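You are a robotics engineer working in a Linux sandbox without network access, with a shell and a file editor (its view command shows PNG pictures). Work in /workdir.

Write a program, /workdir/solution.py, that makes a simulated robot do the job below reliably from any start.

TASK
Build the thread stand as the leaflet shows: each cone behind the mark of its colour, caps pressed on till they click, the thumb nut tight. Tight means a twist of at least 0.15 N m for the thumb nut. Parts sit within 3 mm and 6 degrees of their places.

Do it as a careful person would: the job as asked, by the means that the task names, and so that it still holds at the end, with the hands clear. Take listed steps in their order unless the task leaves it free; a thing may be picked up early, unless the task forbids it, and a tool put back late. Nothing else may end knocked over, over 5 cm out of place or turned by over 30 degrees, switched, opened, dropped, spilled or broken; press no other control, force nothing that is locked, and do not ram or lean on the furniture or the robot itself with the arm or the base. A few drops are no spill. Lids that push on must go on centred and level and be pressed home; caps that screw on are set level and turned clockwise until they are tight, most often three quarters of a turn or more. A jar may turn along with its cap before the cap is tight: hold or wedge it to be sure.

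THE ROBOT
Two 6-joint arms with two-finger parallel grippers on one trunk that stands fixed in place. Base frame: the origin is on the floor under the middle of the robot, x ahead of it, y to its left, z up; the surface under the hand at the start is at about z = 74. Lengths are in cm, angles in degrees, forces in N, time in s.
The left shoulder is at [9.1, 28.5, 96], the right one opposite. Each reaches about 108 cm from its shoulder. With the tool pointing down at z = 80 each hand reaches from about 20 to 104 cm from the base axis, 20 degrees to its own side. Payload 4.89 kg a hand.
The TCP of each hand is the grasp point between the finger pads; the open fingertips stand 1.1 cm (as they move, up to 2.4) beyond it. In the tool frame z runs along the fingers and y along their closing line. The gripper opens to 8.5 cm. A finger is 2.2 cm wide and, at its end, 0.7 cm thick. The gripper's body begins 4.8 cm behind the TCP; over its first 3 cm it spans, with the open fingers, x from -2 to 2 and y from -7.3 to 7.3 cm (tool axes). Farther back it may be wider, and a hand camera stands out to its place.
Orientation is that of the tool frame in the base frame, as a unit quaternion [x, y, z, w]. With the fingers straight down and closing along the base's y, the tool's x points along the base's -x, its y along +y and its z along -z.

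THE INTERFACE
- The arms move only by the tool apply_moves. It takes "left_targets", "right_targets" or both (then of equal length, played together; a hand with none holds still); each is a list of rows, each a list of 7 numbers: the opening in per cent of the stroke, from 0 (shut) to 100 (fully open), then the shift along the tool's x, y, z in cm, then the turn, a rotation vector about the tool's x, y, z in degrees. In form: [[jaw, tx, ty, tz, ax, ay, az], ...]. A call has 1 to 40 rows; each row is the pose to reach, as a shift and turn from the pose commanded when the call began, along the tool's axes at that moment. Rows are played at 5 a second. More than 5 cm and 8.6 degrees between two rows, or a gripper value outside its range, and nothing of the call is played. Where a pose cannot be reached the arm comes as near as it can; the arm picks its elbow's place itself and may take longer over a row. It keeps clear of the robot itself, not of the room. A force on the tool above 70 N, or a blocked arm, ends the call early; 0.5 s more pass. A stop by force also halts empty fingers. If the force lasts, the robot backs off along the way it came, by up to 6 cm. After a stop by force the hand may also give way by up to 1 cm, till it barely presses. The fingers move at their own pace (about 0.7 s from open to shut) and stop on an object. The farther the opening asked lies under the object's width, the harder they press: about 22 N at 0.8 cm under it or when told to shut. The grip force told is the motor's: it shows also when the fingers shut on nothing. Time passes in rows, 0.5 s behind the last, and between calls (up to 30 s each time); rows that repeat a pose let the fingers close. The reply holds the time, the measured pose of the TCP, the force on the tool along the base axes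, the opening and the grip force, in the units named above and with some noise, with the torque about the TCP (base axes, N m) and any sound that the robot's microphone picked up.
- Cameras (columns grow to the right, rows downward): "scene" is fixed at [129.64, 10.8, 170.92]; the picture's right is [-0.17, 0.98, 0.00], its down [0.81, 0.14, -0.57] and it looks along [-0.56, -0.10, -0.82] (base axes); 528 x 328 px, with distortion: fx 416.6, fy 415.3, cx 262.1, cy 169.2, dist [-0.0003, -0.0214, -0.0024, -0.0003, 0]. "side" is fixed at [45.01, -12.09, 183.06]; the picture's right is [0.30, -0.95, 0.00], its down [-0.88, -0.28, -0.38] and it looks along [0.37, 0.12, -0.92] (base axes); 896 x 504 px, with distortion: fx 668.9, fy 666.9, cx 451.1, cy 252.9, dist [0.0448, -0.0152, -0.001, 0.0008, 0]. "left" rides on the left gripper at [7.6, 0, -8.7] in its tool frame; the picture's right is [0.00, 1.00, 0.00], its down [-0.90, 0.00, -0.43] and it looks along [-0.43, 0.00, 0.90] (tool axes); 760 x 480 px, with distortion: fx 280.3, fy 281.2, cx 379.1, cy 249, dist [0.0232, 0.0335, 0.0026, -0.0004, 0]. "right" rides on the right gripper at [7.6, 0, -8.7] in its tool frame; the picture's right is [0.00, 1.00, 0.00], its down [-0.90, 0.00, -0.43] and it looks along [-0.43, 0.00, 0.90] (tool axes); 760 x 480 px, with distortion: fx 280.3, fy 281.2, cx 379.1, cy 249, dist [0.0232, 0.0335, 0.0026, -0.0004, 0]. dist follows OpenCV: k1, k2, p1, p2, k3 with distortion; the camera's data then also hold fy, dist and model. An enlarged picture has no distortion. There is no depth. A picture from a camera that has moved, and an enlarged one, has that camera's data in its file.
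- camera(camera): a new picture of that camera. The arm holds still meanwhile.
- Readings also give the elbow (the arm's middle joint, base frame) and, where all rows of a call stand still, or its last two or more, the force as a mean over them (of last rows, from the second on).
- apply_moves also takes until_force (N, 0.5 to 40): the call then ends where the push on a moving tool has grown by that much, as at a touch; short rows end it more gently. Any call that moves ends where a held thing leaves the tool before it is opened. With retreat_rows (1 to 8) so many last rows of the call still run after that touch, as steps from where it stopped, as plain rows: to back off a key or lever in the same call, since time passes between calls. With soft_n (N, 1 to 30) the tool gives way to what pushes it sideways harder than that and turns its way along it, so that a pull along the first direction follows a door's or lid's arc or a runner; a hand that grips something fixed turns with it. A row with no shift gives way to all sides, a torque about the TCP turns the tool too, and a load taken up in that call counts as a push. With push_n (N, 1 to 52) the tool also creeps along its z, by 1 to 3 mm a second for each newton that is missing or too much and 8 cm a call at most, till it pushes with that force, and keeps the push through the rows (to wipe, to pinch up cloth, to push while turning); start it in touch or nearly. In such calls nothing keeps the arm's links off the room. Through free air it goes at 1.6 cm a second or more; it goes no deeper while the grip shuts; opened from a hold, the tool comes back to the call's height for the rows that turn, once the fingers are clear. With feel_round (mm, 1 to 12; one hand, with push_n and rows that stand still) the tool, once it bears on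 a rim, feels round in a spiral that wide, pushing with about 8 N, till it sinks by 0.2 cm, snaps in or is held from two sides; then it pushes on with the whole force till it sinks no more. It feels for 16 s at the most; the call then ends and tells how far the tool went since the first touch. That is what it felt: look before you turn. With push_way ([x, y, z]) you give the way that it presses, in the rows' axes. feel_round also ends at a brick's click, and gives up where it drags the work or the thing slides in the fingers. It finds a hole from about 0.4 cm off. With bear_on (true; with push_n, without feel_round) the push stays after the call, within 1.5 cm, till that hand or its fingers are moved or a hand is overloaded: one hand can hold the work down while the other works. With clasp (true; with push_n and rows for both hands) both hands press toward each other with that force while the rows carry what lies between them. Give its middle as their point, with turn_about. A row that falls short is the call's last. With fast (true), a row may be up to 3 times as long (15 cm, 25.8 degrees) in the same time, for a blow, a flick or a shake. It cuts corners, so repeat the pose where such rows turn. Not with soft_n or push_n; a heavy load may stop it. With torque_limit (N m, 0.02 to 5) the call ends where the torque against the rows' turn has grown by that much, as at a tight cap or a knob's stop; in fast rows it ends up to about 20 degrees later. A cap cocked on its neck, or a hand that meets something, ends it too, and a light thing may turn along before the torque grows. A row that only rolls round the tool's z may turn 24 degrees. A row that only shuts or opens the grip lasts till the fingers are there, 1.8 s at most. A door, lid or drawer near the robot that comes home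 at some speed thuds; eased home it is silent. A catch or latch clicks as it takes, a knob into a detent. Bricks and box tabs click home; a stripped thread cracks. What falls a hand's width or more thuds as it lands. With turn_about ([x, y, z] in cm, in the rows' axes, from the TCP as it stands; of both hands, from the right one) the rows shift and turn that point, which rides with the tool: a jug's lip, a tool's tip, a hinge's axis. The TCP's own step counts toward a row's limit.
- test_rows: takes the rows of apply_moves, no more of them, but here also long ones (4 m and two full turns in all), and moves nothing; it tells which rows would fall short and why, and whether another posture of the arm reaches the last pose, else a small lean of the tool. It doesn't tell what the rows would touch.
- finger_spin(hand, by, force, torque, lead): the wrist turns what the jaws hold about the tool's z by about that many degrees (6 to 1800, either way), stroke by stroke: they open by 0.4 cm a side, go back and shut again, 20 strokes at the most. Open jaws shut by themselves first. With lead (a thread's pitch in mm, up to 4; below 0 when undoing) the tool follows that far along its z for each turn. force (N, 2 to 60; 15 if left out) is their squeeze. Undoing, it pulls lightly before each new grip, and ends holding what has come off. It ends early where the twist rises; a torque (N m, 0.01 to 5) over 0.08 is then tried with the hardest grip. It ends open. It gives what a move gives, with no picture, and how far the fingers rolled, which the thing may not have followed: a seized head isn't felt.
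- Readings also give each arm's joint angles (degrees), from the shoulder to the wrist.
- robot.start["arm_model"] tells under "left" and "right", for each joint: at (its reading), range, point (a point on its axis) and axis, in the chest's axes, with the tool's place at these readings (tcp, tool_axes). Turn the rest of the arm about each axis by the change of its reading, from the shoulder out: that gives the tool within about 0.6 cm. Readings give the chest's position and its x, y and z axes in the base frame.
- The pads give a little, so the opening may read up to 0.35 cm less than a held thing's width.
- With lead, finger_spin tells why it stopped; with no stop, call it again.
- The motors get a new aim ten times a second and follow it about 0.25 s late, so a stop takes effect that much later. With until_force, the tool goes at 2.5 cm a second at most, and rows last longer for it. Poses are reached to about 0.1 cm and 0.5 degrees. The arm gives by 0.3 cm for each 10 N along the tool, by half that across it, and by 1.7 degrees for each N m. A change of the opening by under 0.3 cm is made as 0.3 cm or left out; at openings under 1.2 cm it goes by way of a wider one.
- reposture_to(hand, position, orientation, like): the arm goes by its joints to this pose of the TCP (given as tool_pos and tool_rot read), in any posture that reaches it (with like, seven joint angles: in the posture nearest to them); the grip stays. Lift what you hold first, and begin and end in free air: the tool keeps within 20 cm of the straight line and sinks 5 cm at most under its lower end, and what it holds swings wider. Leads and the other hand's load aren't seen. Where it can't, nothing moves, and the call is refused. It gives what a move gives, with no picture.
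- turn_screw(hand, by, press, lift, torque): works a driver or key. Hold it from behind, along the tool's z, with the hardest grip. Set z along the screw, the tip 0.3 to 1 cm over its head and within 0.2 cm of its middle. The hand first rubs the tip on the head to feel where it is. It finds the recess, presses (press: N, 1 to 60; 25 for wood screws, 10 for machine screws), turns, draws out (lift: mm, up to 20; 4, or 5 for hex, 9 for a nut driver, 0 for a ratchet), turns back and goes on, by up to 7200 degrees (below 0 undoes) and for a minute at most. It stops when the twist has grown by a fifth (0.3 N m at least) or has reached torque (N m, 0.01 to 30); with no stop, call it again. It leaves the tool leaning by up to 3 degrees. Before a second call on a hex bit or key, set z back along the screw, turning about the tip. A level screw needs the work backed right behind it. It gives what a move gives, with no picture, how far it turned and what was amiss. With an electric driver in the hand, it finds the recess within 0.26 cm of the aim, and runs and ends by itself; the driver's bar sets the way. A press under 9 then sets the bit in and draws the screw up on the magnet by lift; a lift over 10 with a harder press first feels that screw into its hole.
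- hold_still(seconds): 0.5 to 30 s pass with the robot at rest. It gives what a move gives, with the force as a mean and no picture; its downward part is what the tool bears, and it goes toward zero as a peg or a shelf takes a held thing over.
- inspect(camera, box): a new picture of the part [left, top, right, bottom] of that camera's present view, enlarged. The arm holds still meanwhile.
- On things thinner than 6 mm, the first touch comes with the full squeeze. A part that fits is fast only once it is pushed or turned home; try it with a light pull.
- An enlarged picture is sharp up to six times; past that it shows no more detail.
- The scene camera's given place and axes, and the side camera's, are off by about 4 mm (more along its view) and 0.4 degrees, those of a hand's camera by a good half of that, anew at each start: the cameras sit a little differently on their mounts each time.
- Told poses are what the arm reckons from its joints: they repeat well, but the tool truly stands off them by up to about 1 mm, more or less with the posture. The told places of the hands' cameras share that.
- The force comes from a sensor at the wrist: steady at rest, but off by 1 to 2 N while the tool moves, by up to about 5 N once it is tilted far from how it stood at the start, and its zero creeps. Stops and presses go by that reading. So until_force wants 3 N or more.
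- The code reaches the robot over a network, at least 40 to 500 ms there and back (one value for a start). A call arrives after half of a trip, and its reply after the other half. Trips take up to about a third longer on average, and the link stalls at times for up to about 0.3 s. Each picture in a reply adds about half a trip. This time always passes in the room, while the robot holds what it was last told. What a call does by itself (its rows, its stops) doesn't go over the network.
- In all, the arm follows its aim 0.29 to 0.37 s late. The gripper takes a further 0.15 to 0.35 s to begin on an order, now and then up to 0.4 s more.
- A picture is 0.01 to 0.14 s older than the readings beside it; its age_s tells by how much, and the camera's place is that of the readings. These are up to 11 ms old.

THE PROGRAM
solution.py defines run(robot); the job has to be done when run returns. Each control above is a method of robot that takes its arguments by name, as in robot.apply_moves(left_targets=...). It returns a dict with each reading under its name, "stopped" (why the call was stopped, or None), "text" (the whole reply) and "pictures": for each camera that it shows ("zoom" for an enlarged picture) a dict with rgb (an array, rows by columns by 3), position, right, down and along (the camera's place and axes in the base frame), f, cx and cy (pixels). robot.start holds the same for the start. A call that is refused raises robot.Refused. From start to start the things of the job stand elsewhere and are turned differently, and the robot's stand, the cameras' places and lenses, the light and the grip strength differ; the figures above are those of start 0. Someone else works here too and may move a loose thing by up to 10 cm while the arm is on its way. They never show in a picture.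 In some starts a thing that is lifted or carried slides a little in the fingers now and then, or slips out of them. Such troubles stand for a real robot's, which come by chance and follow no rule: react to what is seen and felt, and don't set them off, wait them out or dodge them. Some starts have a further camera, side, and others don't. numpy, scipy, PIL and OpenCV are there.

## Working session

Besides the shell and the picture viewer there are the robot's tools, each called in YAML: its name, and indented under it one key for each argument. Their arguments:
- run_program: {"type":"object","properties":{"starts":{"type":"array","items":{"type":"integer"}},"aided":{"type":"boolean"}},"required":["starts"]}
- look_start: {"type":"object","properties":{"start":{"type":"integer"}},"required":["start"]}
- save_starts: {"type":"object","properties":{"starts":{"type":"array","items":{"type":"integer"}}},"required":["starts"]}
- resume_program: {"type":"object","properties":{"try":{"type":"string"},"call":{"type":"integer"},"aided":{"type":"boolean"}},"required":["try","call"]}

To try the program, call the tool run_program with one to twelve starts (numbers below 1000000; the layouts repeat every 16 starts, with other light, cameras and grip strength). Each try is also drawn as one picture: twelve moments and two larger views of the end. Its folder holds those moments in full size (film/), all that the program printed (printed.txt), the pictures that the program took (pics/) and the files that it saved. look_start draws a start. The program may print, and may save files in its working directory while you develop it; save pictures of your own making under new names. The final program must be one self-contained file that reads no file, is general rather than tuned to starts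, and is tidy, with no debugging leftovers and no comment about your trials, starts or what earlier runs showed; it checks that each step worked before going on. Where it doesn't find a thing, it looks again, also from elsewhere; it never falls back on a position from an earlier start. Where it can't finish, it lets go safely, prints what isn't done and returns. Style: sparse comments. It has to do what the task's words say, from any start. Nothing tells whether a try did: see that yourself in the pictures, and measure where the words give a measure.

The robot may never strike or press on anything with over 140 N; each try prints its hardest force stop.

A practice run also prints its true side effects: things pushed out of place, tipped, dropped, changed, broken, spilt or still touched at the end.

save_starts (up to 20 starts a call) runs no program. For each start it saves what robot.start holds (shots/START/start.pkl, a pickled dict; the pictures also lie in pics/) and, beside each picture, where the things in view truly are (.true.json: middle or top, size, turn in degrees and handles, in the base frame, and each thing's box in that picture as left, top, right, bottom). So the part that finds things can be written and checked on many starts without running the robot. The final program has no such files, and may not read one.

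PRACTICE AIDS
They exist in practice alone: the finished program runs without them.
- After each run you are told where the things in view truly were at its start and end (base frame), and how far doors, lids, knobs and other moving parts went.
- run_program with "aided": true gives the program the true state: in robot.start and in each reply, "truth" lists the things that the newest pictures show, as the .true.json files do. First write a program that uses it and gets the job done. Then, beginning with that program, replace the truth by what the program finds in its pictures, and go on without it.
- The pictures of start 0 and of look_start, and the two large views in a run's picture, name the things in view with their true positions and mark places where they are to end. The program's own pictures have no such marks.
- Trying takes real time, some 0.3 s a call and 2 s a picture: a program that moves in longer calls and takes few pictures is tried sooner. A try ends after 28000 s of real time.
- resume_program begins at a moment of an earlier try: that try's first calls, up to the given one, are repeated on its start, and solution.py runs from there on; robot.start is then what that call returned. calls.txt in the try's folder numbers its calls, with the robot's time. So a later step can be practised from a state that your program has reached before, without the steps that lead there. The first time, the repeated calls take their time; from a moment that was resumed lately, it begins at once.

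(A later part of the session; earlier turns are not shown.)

```bash
cd /workdir && cat build.sh && wc -l src/*.py && cat src/00_head.py src/10_core.py src/20_parts.py
```

```text
#!/bin/bash
# usage: build.sh [dev tail files]
cd /workdir; cat src/[0-9]*.py "$@" > solution.py; python3 -m py_compile solution.py
   41 src/00_head.py
  187 src/10_core.py
  114 src/20_parts.py
  141 src/30_fixtures.py
  249 src/40_arm.py
  327 src/50_job.py
  225 src/60_top.py
 1284 total
"""Builds the overlocker thread stand: cups, holders, cones, caps, mast, thread guide, thumb nut.

The hands work leaning forward with their cameras on top: that reaches the stand, and the
camera then looks down the axis of the part in the fingers. Lengths in cm, angles in degrees.
"""
import functools
import itertools

import cv2
import numpy as np
from scipy.spatial.transform import Rotation

UP = np.array([0.0, 0.0, 1.0])
TABLE = 74.0
FLOOR = TABLE + 0.4
DECK = TABLE + 1.5
PIN_TOP = TABLE + 10.1
SOCKET_TOP = TABLE + 4.5
CLEAR = PIN_TOP + 2.5
PIN_PLACES = (11.7, 3.9, -3.9, -11.7)
SOCKET_BEHIND = 6.0
LANE = -6.6
STUD_TOP = DECK + 19.7
SEATS = {"cup": DECK, "holder": DECK + 0.4, "cone": DECK + 0.4, "cap": DECK + 7.4,
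         "mast": DECK, "guide": DECK + 17.0, "nut": DECK + 18.4}
BORE = 0.33
MARGINS = (0.1, -0.1)
TIGHT = 0.2
STROKE = 8.5
LEAN = 40.0
HUES = {"red": 355.0, "yellow": 48.0, "green": 132.0, "blue": 222.0}


class Setback(Exception):
    """A step went wrong in a way that another attempt may mend."""


class GiveUp(Exception):
    """The job cannot go on."""


def unit(v):
    return v / (np.linalg.norm(v, axis=-1, keepdims=True) + 1e-12)


def rotation(degrees):
    return Rotation.from_rotvec(degrees, degrees=True).as_matrix()


def yawed(degrees):
    return rotation([0.0, 0.0, degrees])


def wrap(degrees):
    return (degrees + 180.0) % 360.0 - 180.0


def at(xy, z):
    return np.array([xy[0], xy[1], z], float)


def apart(a, b):
    return float(np.hypot(a[0] - b[0], a[1] - b[1]))


# ---------------------------------------------------------------- pictures

class View:
    """A picture with its camera; mount is the camera's measured offset from its told place."""

    def __init__(self, picture, mount=(0.0,) * 6):
        told = np.column_stack([picture["right"], picture["down"], picture["along"]])
        self.axes = told @ rotation(mount[3:])
        self.eye = np.array(picture["position"]) + told @ mount[:3]
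        self.focal = np.array([picture["f"], picture.get("fy", picture["f"])])
        self.centre = np.array([picture["cx"], picture["cy"]])
        self.dist = picture.get("dist", np.zeros(5))
        self.rgb = cv2.GaussianBlur(np.float32(picture["rgb"]), (0, 0), 0.8)
        self.log = np.log(self.rgb + 20.0)

    def pixels(self, points):
        local = (np.asarray(points) - self.eye) @ self.axes
        x, y = np.moveaxis(local[..., :2] / np.maximum(local[..., 2:], 0.1), -1, 0)
        k1, k2, p1, p2 = self.dist[:4]
        r2 = np.minimum(x * x + y * y, 4.0)
        gain = 1 + k1 * r2 + k2 * r2 * r2
        u = x * gain + 2 * p1 * x * y + p2 * (r2 + 2 * x * x)
        v = y * gain + 2 * p2 * x * y + p1 * (r2 + 2 * y * y)
        return np.stack([u, v], -1) * self.focal + self.centre

    def scale(self, point):
        """Pixels per cm at a point."""
        return self.focal[0] / max((point - self.eye) @ self.axes[:, 2], 1.0)

    def shows(self, points):
        uv = self.pixels(points)
        return np.all((uv > 2) & (uv < np.array(self.rgb.shape[1::-1]) - 3), -1)

    def sample(self, image, uv):
        return cv2.remap(image, np.float32(uv), None, cv2.INTER_LINEAR, borderMode=cv2.BORDER_REPLICATE)

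    def colour(self, points):
        return np.median(self.sample(self.rgb, self.pixels(points)[None])[0], 0)


def ring(radius, height=0.0, count=48, sign=0):
    """Outline rows: point, direction, and the sign of the step in brightness towards its left (0: any)."""
    a = np.arange(count) * 2 * np.pi / count
    zero = np.zeros(count)
    return np.column_stack([radius * np.cos(a), radius * np.sin(a), zero + height,
                            -np.sin(a), np.cos(a), zero, zero + sign])


def line(start, end, count=12, sign=0):
    start, end = np.array(start, float), np.array(end, float)
    points = start + np.outer((np.arange(count) + 0.5) / count, end - start)
    return np.column_stack([points, np.tile(unit(end - start), (count, 1)), np.full(count, sign)])


def square(half, height=0.0, count=10, sign=0):
    corners = [(half, -half, height), (half, half, height), (-half, half, height), (-half, -half, height)]
    return np.vstack([line(corners[k - 1], corners[k], count, sign) for k in range(4)])


def placed(outline, origin, axes=np.eye(3)):
    return np.column_stack([outline[:, :3] @ axes.T + origin, outline[:, 3:6] @ axes.T, outline[:, 6]])


def edge_profiles(view, outline, reach):
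    """Strength of the picture's edges across each outline point, from -reach to reach pixels."""
    uv = view.pixels(outline[:, :3])
    along = unit(view.pixels(outline[:, :3] + 0.01 * outline[:, 3:6]) - uv)
    normal = np.column_stack([along[:, 1], -along[:, 0]])
    steps = np.arange(-reach - 1, reach + 2)
    across = uv[:, None] + steps[None, :, None] * normal[:, None]
    values = sum(view.sample(view.log, across + k * along[:, None]) for k in (-1.5, 0, 1.5)) / 3
    change = (values[:, 2:] - values[:, :-2]) / 2
    sign = outline[:, 6:7]
    strength = np.where(sign == 0, np.sqrt(np.mean(change ** 2, 2)), np.maximum(sign * change.mean(2), 0))
    return strength * view.shows(outline[:, :3])[:, None], normal


def fit_outline(view, outline_of, start, spread, reaches=(8, 5, 3, 3)):
    """Fits the parameters of an outline to the picture's edges; also gives the share of it that was found."""
    start, spread = np.array(start, float), np.array(spread, float)
    x = start.copy()
    for reach in reaches:
        outline = outline_of(x)
        strength, normal = edge_profiles(view, outline, reach + 1)
        steps = np.arange(-reach, reach + 1)
        peak = 1 + np.argmax(strength[:, 1:-1] * np.exp(-0.5 * (steps / reach) ** 2), 1)
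        before, top, after = (strength[np.arange(len(peak)), peak + k] for k in (-1, 0, 1))
        offset = steps[peak - 1] + np.clip((after - before) / (2 * (2 * top - before - after) + 1e-9), -0.5, 0.5)
        trust = top ** 2 / (top ** 2 + 0.02 ** 2) * (top >= np.maximum(before, after))
        uv = view.pixels(outline[:, :3])
        slopes = np.column_stack([np.sum((view.pixels(outline_of(x + 0.01 * d)[:, :3]) - uv) * normal, 1) * 100
                                  for d in np.diag(spread)])
        step = np.zeros(len(x))
        for width in np.geomspace(reach, 0.3 + 0.15 * reach, 6):
            weight = trust / (1 + ((offset - slopes @ step) / width) ** 2) ** 2 / 4
            step = np.linalg.solve(slopes.T @ (weight[:, None] * slopes) + np.eye(len(x)),
                                   slopes.T @ (weight * offset) - (x - start) / spread)
        x += step * spread
    matched = np.sum((np.abs(offset - slopes @ step) < 1.5) & (trust > 0.2))
    return x, float(matched / max(np.sum(view.shows(outline[:, :3])), 0.5 * len(outline)))


def edge_scores(view, outline, origins, axes, blur=1.2):
    """For each of many poses, how well it lays the outline on the picture's edges."""
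    turned = np.swapaxes(axes, -1, -2)
    points = origins[:, None] + outline[:, :3] @ turned
    uv = view.pixels(points)
    along = unit(view.pixels(points + 0.01 * outline[:, 3:6] @ turned) - uv)
    smooth = cv2.GaussianBlur(view.log, (0, 0), blur)
    right, down = (view.sample(cv2.Sobel(smooth, cv2.CV_32F, *order) / 8, uv) for order in ((1, 0), (0, 1)))
    change = right * along[..., 1:] - down * along[..., :1]
    sign = outline[:, 6]
    strength = np.where(sign == 0, np.sqrt(np.mean(change ** 2, 2)), np.maximum(sign * change.mean(2), 0))
    return np.sum(strength / (strength + 0.05 / blur), 1)


def grid(*spans):
    """All combinations of values, each kind given as (half range, step)."""
    ticks = [np.arange(-round(half / step), round(half / step) + 1) * step for half, step in spans]
    return np.stack(np.meshgrid(*ticks, indexing="ij"), -1).reshape(-1, len(spans))


class Plan:
    """A picture's edges as seen from above, on level planes between two corners."""

    def __init__(self, view, low, high, pitch):
        self.view, self.pitch, self.fields = view, pitch, {}
        self.cells = np.stack(np.meshgrid(*[np.arange(low[k], high[k], pitch) for k in (0, 1)], indexing="ij"), -1)

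    def field(self, height):
        """Cosine and sine of twice the edges' direction, weighted by their strength."""
        if height not in self.fields:
            points = np.dstack([self.cells, np.full(self.cells.shape[:2], height)])
            flat = self.view.sample(self.view.log, self.view.pixels(points))
            flat = cv2.GaussianBlur(flat, (0, 0), 0.5)
            gx, gy = (cv2.Sobel(flat, cv2.CV_32F, *order) / 8 for order in ((0, 1), (1, 0)))
            xx, yy, xy = (gx * gx).mean(2), (gy * gy).mean(2), (gx * gy).mean(2)
            strength = np.sqrt(xx + yy) + 1e-6
            weight = np.float32(self.view.shows(points) / (strength * (strength + 0.02)))
            self.fields[height] = [cv2.GaussianBlur(part * weight, (0, 0), 0.6) for part in (yy - xx, -2 * xy)]
        return self.fields[height]

    def votes(self, outline, height):
        """For each cell, how well the outline about it lies on the edges, from -1 to 1."""
        index = np.rint(outline[:, :2] / self.pitch).astype(int)
        half = np.abs(index).max(0)
        angle = 2 * np.arctan2(outline[:, 4], outline[:, 3])
        total = 0.0
        for field, wave in zip(self.field(height), (np.cos, np.sin)):
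            kernel = np.zeros(2 * half + 1, np.float32)
            np.add.at(kernel, tuple((index + half).T), wave(angle) / len(angle))
            total = total + cv2.filter2D(field, -1, kernel, borderType=cv2.BORDER_CONSTANT)
        return total

    def search(self, outline, height, yaws):
        """The best vote for a flat outline, with its place and turn."""
        results = []
        for yaw in yaws:
            votes = self.votes(placed(outline, np.zeros(3), yawed(yaw)), height)
            results.append((votes.max(), self.cells.reshape(-1, 2)[votes.argmax()], yaw))
        return max(results, key=lambda result: result[0])


# ---------------------------------------------------------------- round parts

class Shape:
    """A turned part: its outer profile and further visible rings, as (radius, height), and how it is gripped."""

    def __init__(self, profile, rings, marks, grip_height, width, opening, swivel=12.0):
        self.profile = np.array(profile)
        self.rings, self.marks = rings, marks
        self.radius, self.height = self.profile.max(0)
        self.columns = [((r0 + r1) / 2 + 0.1, h1) for (r0, _), (r1, h1) in zip(profile, profile[1:])]
        self.pivot = UP * min(grip_height + 0.7, self.height)
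        self.grip_height, self.width, self.opening, self.swivel = grip_height, width, opening, swivel

    def radius_at(self, height):
        return np.interp(height, self.profile[:, 1], self.profile[:, 0], left=0.0, right=0.0)

    def outline(self, origin, axes, eye):
        """The edges that can be seen from an eye, in the part's own frame."""
        eye = (eye - origin) @ axes
        rows = [ring(radius, height, int(26 + 16 * radius)) for radius, height in self.rings]
        for (r0, h0), (r1, h1) in zip(self.profile, self.profile[1:]):
            cosine = (r0 + (r1 - r0) * (eye[2] - h0) / (h1 - h0)) / (np.hypot(*eye[:2]) + 1e-9)
            if h1 - h0 > 1.0 and abs(cosine) < 0.9:
                for a in np.arctan2(eye[1], eye[0]) + np.arccos(cosine) * np.array([1, -1]):
                    rows.append(line(*[(r * np.cos(a), r * np.sin(a), h) for r, h in ((r0, h0), (r1, h1))], int(4 * (h1 - h0))))
        rows = np.vstack(rows)
        rays = rows[:, None, :3] + np.geomspace(0.15, 8.0, 16)[:, None] * unit(eye - rows[:, :3])[:, None]
        off_axis = np.hypot(rays[..., 0], rays[..., 1])
        hidden = np.any((off_axis > BORE) & (off_axis < self.radius_at(rays[..., 2]) - 0.005), 1)
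        inside = (rows[:, 2] > 0) & (np.hypot(rows[:, 0], rows[:, 1]) < self.radius_at(rows[:, 2]) - 1.0)
        return rows[~hidden | inside]


SHAPES = {
    "cup": Shape([(2.87, 0.0), (2.87, 1.4)], [(2.87, 0.0), (2.87, 1.4), (2.58, 1.4), (BORE, 0.4)],
                 [(2.87, 1.4), (2.58, 1.4), (BORE, 0.4)], 0.25, 5.7, 6.9),
    "holder": Shape([(1.5, 0.0), (1.17, 3.0)], [(1.5, 0.0), (1.17, 3.0), (BORE, 3.0), (BORE, 0.0)],
                    [(1.5, 0.0), (1.17, 3.0), (BORE, 3.0)], 1.4, 2.6, 4.2),
    "cone": Shape([(2.38, 0.0), (1.97, 6.0), (1.07, 6.01), (1.07, 7.0)], [(2.38, 0.0), (1.97, 6.0), (1.07, 7.0), (0.73, 7.0)],
                  [(1.97, 6.0), (1.07, 7.0), (0.73, 7.0)], 3.6, 4.2, 5.8),
    "cap": Shape([(1.6, 0.0), (1.6, 0.25), (0.9, 0.5), (0.9, 1.85), (0.8, 2.0)], [(1.6, 0.25), (0.82, 2.0)],
                 [(1.6, 0.25), (0.82, 2.0)], 0.65, 1.8, 3.4),
    "nut": Shape([(0.8, 0.0), (0.8, 0.49), (1.39, 0.5), (1.39, 1.6)],
                 [(0.8, 0.0), (1.39, 0.5), (1.39, 1.6), (BORE, 1.6)],
                 [(1.39, 1.6), (BORE, 1.6)], 0.35, 2.8, 4.2, swivel=0.0),
}


class Part:
    def __init__(self, kind, origin, axes=np.eye(3), colour=None):
        self.kind, self.origin, self.axes, self.colour = kind, origin, axes, colour


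def hue_and_saturation(rgb):
    hue, saturation, _ = cv2.cvtColor(np.float32(rgb).reshape(1, 1, 3) / 255, cv2.COLOR_RGB2HSV)[0, 0]
    return hue, saturation


def colour_name(rgb):
    hue, saturation = hue_and_saturation(rgb)
    name = min(HUES, key=lambda name: abs(wrap(hue - HUES[name])))
    return name if saturation > 0.25 else None


def fit_part(view, kind, origin, spread=(0.3, 0.3, 0.1), reaches=(5, 3, 2)):
    outline = SHAPES[kind].outline(origin, np.eye(3), view.eye)
    return fit_outline(view, lambda x: placed(outline, x), origin, spread, reaches)


def looks_like(view, kind, origin):
    """Whether the colours at this place suit the kind of part."""
    def shade(radius, height):
        return view.colour(origin + ring(radius, height, 16)[:, :3])

    shape = SHAPES[kind]
    ground = shade(shape.radius + 0.6, 0.0).mean()
    if kind == "cone":
        return colour_name(shade(1.5, 6.0)) is not None and shade(0.9, 7.0).min() > shade(1.5, 6.0).min()
    height = 0.4 if kind == "cup" else shape.height
    face, middle = shade({"cup": 1.2, "cap": 0.55}.get(kind, 0.8), height), shade(0.1, height)
    hole = middle.mean() < 0.88 * face.mean()
    hue, saturation = hue_and_saturation(face)
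    if kind == "nut":
        return hole and saturation > 0.2 and 20 < hue < 75
    if kind == "cup":
        return hole and saturation < 0.3 and face.mean() > 0.8 * ground
    if kind == "holder":
        return hole and saturation < 0.25 and shade(1.35, 1.2).mean() < ground
    return not hole and shade(1.3, 0.35).mean() < 0.75 * ground


def find_parts(view, low, high):
    """The round parts that stand upright between two corners on the table."""
    plan = Plan(view, low, high, 0.1)
    candidates = []
    for kind, shape in SHAPES.items():
        votes = np.mean([plan.votes(ring(radius, count=180), FLOOR - 0.1 + height) for radius, height in shape.marks], 0)
        peaks = (votes == cv2.dilate(votes, np.ones((15, 15)))) & (votes > 0.42)
        for xy, vote in zip(plan.cells[peaks], votes[peaks]):
            origin, found = fit_part(view, kind, at(xy, FLOOR - 0.1))
            if vote + found > 1.0 and looks_like(view, kind, origin):
                candidates.append((vote + found + 0.1 * shape.height, kind, origin))
    parts, covered = [], []
    for _, kind, origin in sorted(candidates, key=lambda c: -c[0]):
        middle = view.pixels(origin + UP * SHAPES[kind].height / 2)
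        if any(cv2.pointPolygonTest(hull, tuple(map(float, middle)), False) > 0 for hull in covered):
            continue
        covered.append(cv2.convexHull(np.float32(view.pixels(
            origin + np.vstack([ring(*row)[:, :3] for row in SHAPES[kind].profile])))))
        colour = colour_name(view.colour(origin + ring(1.5, 6.0)[:, :3])) if kind == "cone" else None
        parts.append(Part(kind, origin, colour=colour))
    return parts
```

```bash
cd /workdir && cat src/30_fixtures.py src/40_arm.py
```

```text
# ---------------------------------------------------------------- stand, mast and guide

def path(corners, height=0.0, density=4.0, sign=0):
    points = [at(corner, height) for corner in corners]
    return np.vstack([line(a, b, max(4, int(density * apart(a, b))), sign) for a, b in zip(points, points[1:])])


def mirrored(half):
    """An outline that is the same on both sides of its x axis."""
    return np.vstack([half, half * [1, -1, 1, -1, 1, 1, 1]])


# The stand's origin is on its deck in the middle of the pins, x points away from the marks.
MARKS = np.vstack([path([(-4.15, y - 1.95), (-3.2, y - 1.95), (-3.2, y + 1.95), (-4.15, y + 1.95)], 0.0, 8) for y in PIN_PLACES])
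RIM = mirrored(path([(-3.5, 15.5), (6.5, 15.5)], -0.2, 3))
SOCKET = np.vstack([square(1.2), square(0.62, sign=-1)])

# The guide's origin is under the middle of its hub, x points away from its bar.
HUB = np.vstack([square(1.1, 1.4), square(0.42, 1.4, 6, -1)])
BAR = mirrored(path([(-1.3, 0.7), (-5.3, 0.7), (-5.3, 13.0), (-6.7, 13.0), (-6.7, 0.0)], 1.2, 2))
DOTS = np.vstack([placed(ring(0.45, 1.2, 10), [-6.0, y, 0.0]) for y in PIN_PLACES])
GUIDE = np.vstack([HUB, BAR, DOTS])
GUIDE_MIDDLE = np.vstack([HUB, mirrored(path([(-1.3, 0.7), (-5.3, 0.7), (-5.3, 2.5)], 1.2, 5))])
GUIDE_NECK = np.vstack([square(1.08, 1.4), square(0.42, 1.4, 8), line((-0.42, -0.4, 0.0), (-0.42, 0.4, 0.0), 16),
                        mirrored(path([(-1.3, 0.7), (-5.0, 0.7)], 1.25, 6))])

# The top of the standing mast, bare and with the guide on it; the origin is the top of the stud.
STUD = np.vstack([ring(0.22, 0.0, 24), ring(0.3, -0.08, 24)])
TENON = np.vstack([STUD, square(0.4, -1.3), square(0.58, -2.7)])
CROWN = np.vstack([STUD, square(0.42, -1.3), square(1.08, -1.3, 16)])

# The lying mast's origin is the middle of its foot, x points to its stud.
MAST = mirrored(np.vstack([path([(0.0, 0.6), (17.0, 0.6)], 0.6, 2), path([(0.0, 0.0), (0.0, 0.6)], 0.6, 14),
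                           path([(17.0, 0.6), (17.0, 0.4), (18.4, 0.4), (18.4, 0.0)], 0.4, 8),
                           path([(18.5, 0.25), (19.6, 0.25)], 0.0, 8)]))

# Held, the mast's z points to its stud and its x to the camera.
MAST_FACE = mirrored(np.vstack([line((0.6, 0.6, 1.3), (0.6, 0.6, 10.5), 24), line((0.6, 0.6, 0.1), (0.6, 0.6, 1.3), 12),
                                line((0.6, 0.0, 0.0), (0.6, 0.5, 0.0), 10), line((0.6, 0.6, 15.0), (0.6, 0.6, 17.0), 8),
                                line((0.6, 0.0, 17.0), (0.6, 0.55, 17.0), 8)]))
MAST_BLANK = np.vstack([line((0.6, -0.35, z), (0.6, 0.35, z), 8) for z in np.arange(0.4, 3.5, 0.1)])


class Frame:
    """A part that is not round: its edges as seen in the hand, and how it is gripped."""

    def __init__(self, edges, pivot, width, opening):
        self.edges, self.pivot, self.width, self.opening, self.swivel = edges, np.array(pivot), width, opening, 9.0

    def outline(self, *_):
        return self.edges


GRIPS = dict(SHAPES, mast=Frame(MAST_FACE, (0.25, 0.0, 12.8), 1.2, 2.1),
             guide=Frame(GUIDE_NECK, (0.0, 0.0, 1.0), 2.2, 3.6))


def fit_held(view, arm, margin=None):
    """Fits how a part sits between the pads: it can slide along them and swivel about the closing line.

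    Such a slide is believed only if it fits better by the margin; without a margin, the pose is just refined.
    """
    held, grip, mast = arm.held, GRIPS[arm.held.kind], arm.held.kind == "mast"
    axes = arm.axes @ held.axes
    pivot = arm.point(held.origin) + axes @ grip.pivot
    ways = np.array([np.cross(arm.axes[:, 1], axes[:, 2]), arm.axes[:, 1], axes[:, 2]])

    def pose(x):
        turned = rotation(x[..., 3:] @ ways) @ axes
        return pivot + x[..., :3] @ ways - turned @ grip.pivot, turned

    def visible(x):
        outline = grip.outline(*pose(x), view.eye)
        return outline[~arm.covers(view.eye, placed(outline, *pose(x))[:, :3])]

    def fit(guesses, spread):
        blur = 0.025 * view.scale(pivot) + 0.3
        scores = edge_scores(view, visible(np.zeros(6)), *pose(guesses), blur)
        if mast:
            scores -= edge_scores(view, MAST_BLANK, *pose(guesses), blur)
        start = guesses[scores.argmax()]
        outline = visible(start)
        return fit_outline(view, lambda x: placed(outline, *pose(x)), start, spread, (3, 2) if mast else (8, 5, 3, 2))

    none, across, along = (0, 1), (0.1, 0.05), (0.7, 0.05)
    if margin is None:
        fits = [fit(grid(none, (0.1, 0.02), none, none, (1.5, 0.05), none), [0.02, 0.05, 0.02, 0.2, 0.1, 0.2])]
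    elif mast:
        fits = [fit(grid(none, across, none, none, none, none), [0.02, 0.05, 0.05, 0.2, 0.1, 0.2]),
                fit(grid(none, across, (0.7, 0.1), none, (grip.swivel, 0.25), none) - [0, 0, 0.5, 0, 0, 0],
                    [0.02, 0.05, 0.1, 0.2, 0.3, 0.2])]
    else:
        fits = [fit(grid(along, across, none, none, none, none), [0.2, 0.05, 0.05, 0.3, 0.5, 0.3]),
                fit(grid(along, across, (0.4, 0.2), none, (grip.swivel, 3.0), none) - [0, 0, 0.2, 0, 0, 0],
                    [0.2, 0.05, 0.2, 0.3, 0.3 + 0.2 * grip.swivel, 0.3])]
    x, found = fits[-1] if fits[-1][1] > fits[0][1] + (margin or 0.0) else fits[0]
    note("held", held.kind, fits[-1][0], x, fits[-1][1] - fits[0][1], found)
    return arm.local(Part(held.kind, *pose(x), held.colour)), found


def fit_level(view, outline, origin, yaw, spread=(0.3, 0.3, 0.05, 1.0), reaches=(6, 4, 3, 2)):
    x, found = fit_outline(view, lambda x: placed(outline, x[:3], yawed(x[3])), np.r_[origin, yaw], spread, reaches)
    return x[:3], x[3], found


def find_level(view, outline, level, low, high, yaws, pitch=0.15):
    """Looks for a thing whose origin is at a known level; gives its place, its turn and how well it fits."""
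    height = level + np.median(outline[:, 2])
    vote, xy, yaw = Plan(view, low, high, pitch).search(outline, height, yaws)
    origin, yaw, found = fit_level(view, outline, at(xy, level), yaw)
    return origin, yaw, (vote + found) / 2


def find_pin(view, guess):
    """The top of a chamfered pin near a guess."""
    outline = np.vstack([ring(0.3, -0.1, 24), ring(0.2, 0.0, 16)])
    _, xy, _ = Plan(view, guess - 1.25, guess + 1.25, 0.025).search(np.vstack([ring(0.3), ring(0.2)]), guess[2] - 0.05, [0.0])
    return fit_outline(view, lambda x: placed(outline, x), at(xy, guess[2]), [0.05, 0.05, 0.01], (3, 2, 2))


def find_near(view, outline, guess, yaw, spans, spread):
    """Looks for a thing of known turn around a guess; gives its place, its turn and the share of it that was found."""
    shifts = grid(*spans)
    blur = 0.4 * spans[0][1] * view.scale(guess) + 0.6
    scores = edge_scores(view, placed(outline, np.zeros(3), yawed(yaw)), guess + shifts, np.eye(3), blur)
    return fit_level(view, outline, guess + shifts[scores.argmax()], yaw, spread)


def find_stud(outline, yaw, view, guess):
    top, _, found = find_near(view, outline, guess, yaw, ((1.2, 0.03), (1.2, 0.03), (0, 1)), (0.05, 0.05, 0.02, 0.5))
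    return top, found


def find_seated(view, kind, seat):
    """Where a round part is that should be at or a little above its seat."""
    outline = SHAPES[kind].outline(seat, np.eye(3), view.eye)
    origin, _, found = find_near(view, outline, seat + 0.4 * UP, 0.0, ((0.5, 0.05), (0.5, 0.05), (0.8, 0.1)),
                                 (0.1, 0.1, 0.2, 0.01))
    return origin, found


# ---------------------------------------------------------------- arms

def attitude(heading, lean):
    """Tool axes with the camera on the side of the heading and the fingers leaning that way."""
    return yawed(heading) @ rotation([0.0, -lean, 0.0]) @ np.diag([1.0, -1.0, -1.0])


def angles(axes):
    heading = np.degrees(np.arctan2(axes[0, 1], -axes[1, 1]))
    return heading, np.degrees(np.arctan2(axes[:, 2] @ yawed(heading)[:, 0], -axes[2, 2]))


def fingertip(gap):
    """How far the fingertips stand beyond the TCP."""
    return np.sqrt(5.715 ** 2 - (gap / 2 - 0.6) ** 2) - 3.298


def corner(gap, lean=LEAN):
    """The pads' lowest corner in the tool frame."""
    return np.array([-1.1 * np.sign(lean), 0.0, fingertip(gap)])


def pad_outline(gap):
    tip, rows = fingertip(gap), []
    for side in (1, -1):
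        face = gap / 2 + 0.04
        inner, outer = side * (face + 0.14), side * (face + 0.65)
        rows += [line((1.1, inner, tip - 3.6), (1.1, inner, tip - 0.7), 16, -side),
                 line((1.1, outer, tip - 3.6), (1.1, outer, tip - 1.5), 12, side),
                 line((1.1, inner, tip - 3.75), (1.1, outer, tip - 3.75), 16, side),
                 line((1.0, inner, tip - 0.23), (1.0, outer, tip - 0.23), 12),
                 line((0.5, side * face, tip), (-0.5, side * face, tip), 8),
                 line((-1.1, side * face, tip - 3.4), (-1.1, side * face, tip - 0.8), 16)]
    return np.vstack(rows)


def hand_balls(gap):
    """Balls (x, y, z, radius) in the tool frame that cover the hand."""
    tip, half = fingertip(gap), gap / 2
    shut = 1 - gap / STROKE
    knuckle = (half + 2.5, tip - 5.1)
    links = [((half + 0.35, tip - 0.3), (half + 0.35, tip - 3.5), 0.75, 0.4),
             ((half + 0.9, tip - 1.7), (half + 1.1, tip - 4.0), 0.4, 0.55),
             ((half + 0.9, tip - 4.3), knuckle, 0.8, 0.65),
             (knuckle, (6.2 - 0.7 * shut, -8.7 + 2.35 * shut), 0.8, 0.65),
             ((half + 0.75, tip - 4.45), (1.3, -7.75), 1.35, 0.65)]
    balls = [(x * wide, side * y, z, radius) for start, end, wide, radius in links
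             for y, z in np.linspace(start, end, 6) for x in (-1, 0, 1) for side in (-1, 1)]
    balls += [(0, y, -8.2, 2.2) for y in (-2, 0, 2)] + [(0, 0, z, 4.3) for z in np.arange(-11.5, -27, -3)]
    return np.array(balls + [(8.3, 0, -10.2, 2.6)])


class Arm:
    def __init__(self, robot, side):
        self.robot, self.side = robot, side
        self.outward = 1 if side == "left" else -1
        start = robot.start
        self.root = np.array(start["chest position"]) + start["arm_model"][side]["point"][0]
        self.read(start)
        self.opening = STROKE
        self.mount = np.zeros(6)
        self.held, self.route = None, []
        self.heard = ""
        picture = start["pictures"][side]
        self.lens = dict(picture, position=(picture["position"] - self.pos) @ self.axes,
                         **{name: picture[name] @ self.axes for name in ("right", "down", "along")})

    def read(self, reply):
        self.reply = reply
        self.pos = np.array(reply[self.side + "_tool_pos"], float)
        self.axes = Rotation.from_quat(reply[self.side + "_tool_rot"]).as_matrix()
        self.gap = reply[self.side + "_finger_gap"]
        self.force = np.array(reply.get(self.side + "_mean force", reply[self.side + "_ft_force"]))

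    def twist(self, spot):
        """The torque on the resting tool about the upright through a spot, in N m."""
        self.read(self.robot.hold_still(seconds=0.5))
        return self.reply[self.side + "_wrist_torque"][2] + np.cross(self.pos - spot, self.force)[2] / 100.0

    def holds(self):
        return self.held is not None and self.gap > GRIPS[self.held.kind].width - 0.6

    def level(self):
        """The height of the held part's underside."""
        return self.point(self.held.origin)[2]

    def point(self, local):
        return self.pos + self.axes @ local

    def local(self, part):
        return Part(part.kind, (part.origin - self.pos) @ self.axes, self.axes.T @ part.axes, part.colour)

    def covers(self, eye, points):
        """Which points the pads hide from an eye."""
        rays = points[:, None] + np.linspace(0.0, 5.0, 26)[:, None] * unit(eye - points)[:, None]
        x, y, z = np.moveaxis((rays - self.pos) @ self.axes, -1, 0)
        return np.any((np.abs(x) < 1.1) & (np.abs(np.abs(y) - self.gap / 2 - 0.7) < 0.65) & (z < fingertip(self.gap)), 1)

    def reaches(self, pos, axes):
        """Whether the pose is in reach, with the wrist wound the way that it always is in this job."""
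        bearing, stretch, roll = self.posture(pos, axes)
        return stretch > 1.2 and roll > 3.0 and 3.0 < self.outward * (self.wound(pos, axes) - bearing) < 300.0

    def posture(self, pos, axes):
        """The arm's bearing, the room left to its full stretch, and the room left to its last joint's stop."""
        wrist = pos - 24.2 * axes[:, 2] - self.root
        offset = np.arcsin(min(1.0, 13.4 / np.hypot(*wrist[:2])))
        bearing = np.degrees(np.arctan2(wrist[1], wrist[0]) + self.outward * offset)
        ahead, across = yawed(bearing).T[:2]
        link = unit(np.cross(axes[:, 2], across))
        forearm_end = wrist - 10.0 * link
        roll = np.degrees(np.arccos(np.clip(-link @ axes[:, 0], -1, 1)))
        return bearing, 81.7 - np.hypot(forearm_end @ ahead, forearm_end[2]), 175.0 - roll

    def wound(self, pos, axes):
        """The heading, counted the way round that the wrist can turn."""
        bearing = self.posture(pos, axes)[0]
        return bearing + self.outward * ((self.outward * (angles(axes)[0] - bearing)) % 360.0)

    def leg(self, start, end, pace):
        (pos0, axes0), (pos1, axes1) = start, end
        first = np.array([self.wound(pos0, axes0), angles(axes0)[1]])
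        last = np.array([self.wound(pos1, axes1), angles(axes1)[1]])
        twist0, twist1 = (Rotation.from_matrix(attitude(*a).T @ axes).as_rotvec(degrees=True)
                          for a, axes in ((first, axes0), (last, axes1)))
        turn = np.linalg.norm(last - first) + np.linalg.norm(twist1 - twist0)
        count = int(max(np.linalg.norm(pos1 - pos0) / pace, turn / 8.0)) + 1
        return [(pos0 + t * (pos1 - pos0), attitude(*(first + t * (last - first))) @ rotation(twist0 + t * (twist1 - twist0)))
                for t in np.arange(1, count + 1) / count]

    def send(self, rows, **options):
        rows = [[100.0 * gap / STROKE] + [float(v) for v in row] for gap, *row in rows]
        self.read(self.robot.apply_moves(**{self.side + "_targets": rows}, **options))
        self.heard += " ".join(line for line in self.reply["text"].splitlines() if line.startswith("heard"))
        return self.reply["stopped"]

    def row(self, pos, axes, origin):
        turn = Rotation.from_matrix(origin[1].T @ axes).as_rotvec(degrees=True)
        return [self.opening, *((pos - origin[0]) @ origin[1]), *turn]

    def follow(self, *stations, pace=4.0, **options):
        """Moves through poses (position, axes); tells why it stopped short, if it did."""
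        origin = (self.pos, self.axes)
        path = [pose for start, end in zip((origin,) + stations, stations) for pose in self.leg(start, end, pace)]
        while path:
            rows = list(itertools.takewhile(lambda row: np.linalg.norm(row[4:]) < 170,
                                            (self.row(*pose, origin) for pose in path[:39])))
            origin, path = path[len(rows) - 1], path[len(rows):]
            stopped = self.send(rows + rows[-1:], **options)
            if stopped:
                return stopped
        return None

    def askew(self, axes):
        return np.degrees(Rotation.from_matrix(self.axes.T @ axes).magnitude())

    def detour(self, start, end):
        """Stations nearer to the shoulder, if a wide turn between two poses would pass out of reach."""
        poses = self.leg(start, end, np.inf)
        spare = min(self.posture(*pose)[1] for pose in poses)
        if len(poses) < 6 or spare > 0.5:
            return []
        back = (3.0 - 1.2 * spare) * unit(at((start[0] + end[0]) / 2 - self.root, 0.0))
        return [(start[0] - back, start[1]), (end[0] - back, end[1])]

    def move(self, *stations, pace=4.0):
        stations = tuple(pose for start, end in zip(((self.pos, self.axes),) + stations, stations)
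                         for pose in self.detour(start, end) + [end])
        for _ in range(2):
            stopped = self.follow(*stations, pace=pace)
            if stopped:
                raise Setback(f"the {self.side} arm was stopped: {stopped}")
            if np.linalg.norm(self.pos - stations[-1][0]) < 0.6 and self.askew(stations[-1][1]) < 3.0:
                return
            stations = stations[-1:]
        raise Setback(f"the {self.side} arm did not get to its place")

    def convey(self, pos, axes):
        """Moves with the held part, and keeps the station in mind for the way back."""
        self.move((pos, axes), pace=3.0)
        self.route.append((pos, axes))

    def swing(self, spot, degrees):
        """Turns the hand about the upright through a spot."""
        turns = [yawed(turn) for turn in np.linspace(0.0, degrees, int(abs(degrees) / 7.5) + 2)[1:]]
        self.send([self.row(spot + turn @ (self.pos - spot), turn @ self.axes, (self.pos, self.axes)) for turn in turns],
                  torque_limit=0.6)

    def settle(self, local, goal, axes, within=0.058):
        """Brings a point that rides with the tool as exactly over a goal as the arm's 1 mm steps allow."""
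        for _ in range(5):
            askew = self.askew(axes) > 0.55
            miss = np.abs(self.point(local) - goal)
            if not askew and miss[:2].max() < within and miss[2] < 0.25:
                break
            aim = axes if askew else self.axes
            self.move((goal - aim @ local, aim), pace=2.0)

    def probe(self, shift, force, pace=0.5):
        """A straight move that ends at a touch; tells whether it did."""
        return self.follow((self.pos + shift, self.axes), pace=pace, until_force=force) is not None

    def nudge(self, shift):
        """Shifts the aim, whether or not the tool can follow."""
        return self.send([[self.opening, *(shift @ self.axes * min(k / 3, 1.0)), 0, 0, 0] for k in range(1, 6)])

    def grip(self, gap):
        self.opening = float(np.clip(gap, 0.0, STROKE))
        self.send([[self.opening, 0, 0, 0, 0, 0, 0]] * 2)

    def take(self, part):
        """Shuts the fingers on a part; tells whether they hold it."""
        grip = GRIPS[part.kind]
        self.grip(grip.width - 1.0 if part.kind in SHAPES else 0.0)
        if abs(self.gap - grip.width) > 0.35:
            self.grip(grip.opening)
            return False
        self.held, self.route = self.local(part), [(self.pos, self.axes)]
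        self.held.origin[1] = 0.0
        return True

    def look(self, points=None, margin=1.0):
        """A picture from the hand, enlarged around these points if there are any."""
        if points is None:
            return View(self.robot.camera(camera=self.side)["pictures"][self.side], self.mount)
        lens = View(self.lens, self.mount)
        local = (np.atleast_2d(points) - self.pos) @ self.axes
        uv = lens.pixels(local)
        size = np.array(lens.rgb.shape[1::-1], float)
        share = np.clip(np.max((np.ptp(uv, axis=0) + 2 * margin * lens.scale(local.mean(0))) / size), 1 / 6, 0.95)
        low = np.clip((uv.min(0) + uv.max(0) - share * size) / 2, 0, (1 - share) * size)
        box = [int(v) for v in np.r_[low, low + share * size]]
        return View(self.robot.inspect(camera=self.side, box=box)["pictures"]["zoom"], self.mount)

    def calibrate(self):
        """Measures how the camera truly sits, from the open fingers in its picture."""
        pads = pad_outline(STROKE)
        view = self.look(placed(pads, self.pos, self.axes)[:, :3], 0.8)
        shifts = grid(*[(0.8, 0.08)] * 3)
        shift = shifts[edge_scores(view, pads, self.pos + shifts, self.axes).argmax()]
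        x, found = fit_outline(view, lambda x: placed(pads, self.pos + x[:3], rotation(x[3:]) @ self.axes),
                               np.r_[shift, 0, 0, 0], [0.3] * 3 + [0.15] * 3, (6, 4, 3, 2))
        if found > 0.6:
            back = rotation(-x[3:])
            eye = self.pos + back @ (view.eye - self.pos - x[:3])
            self.mount = np.r_[(eye - view.eye) @ view.axes, -x[3:] @ view.axes]
        return found > 0.6
```

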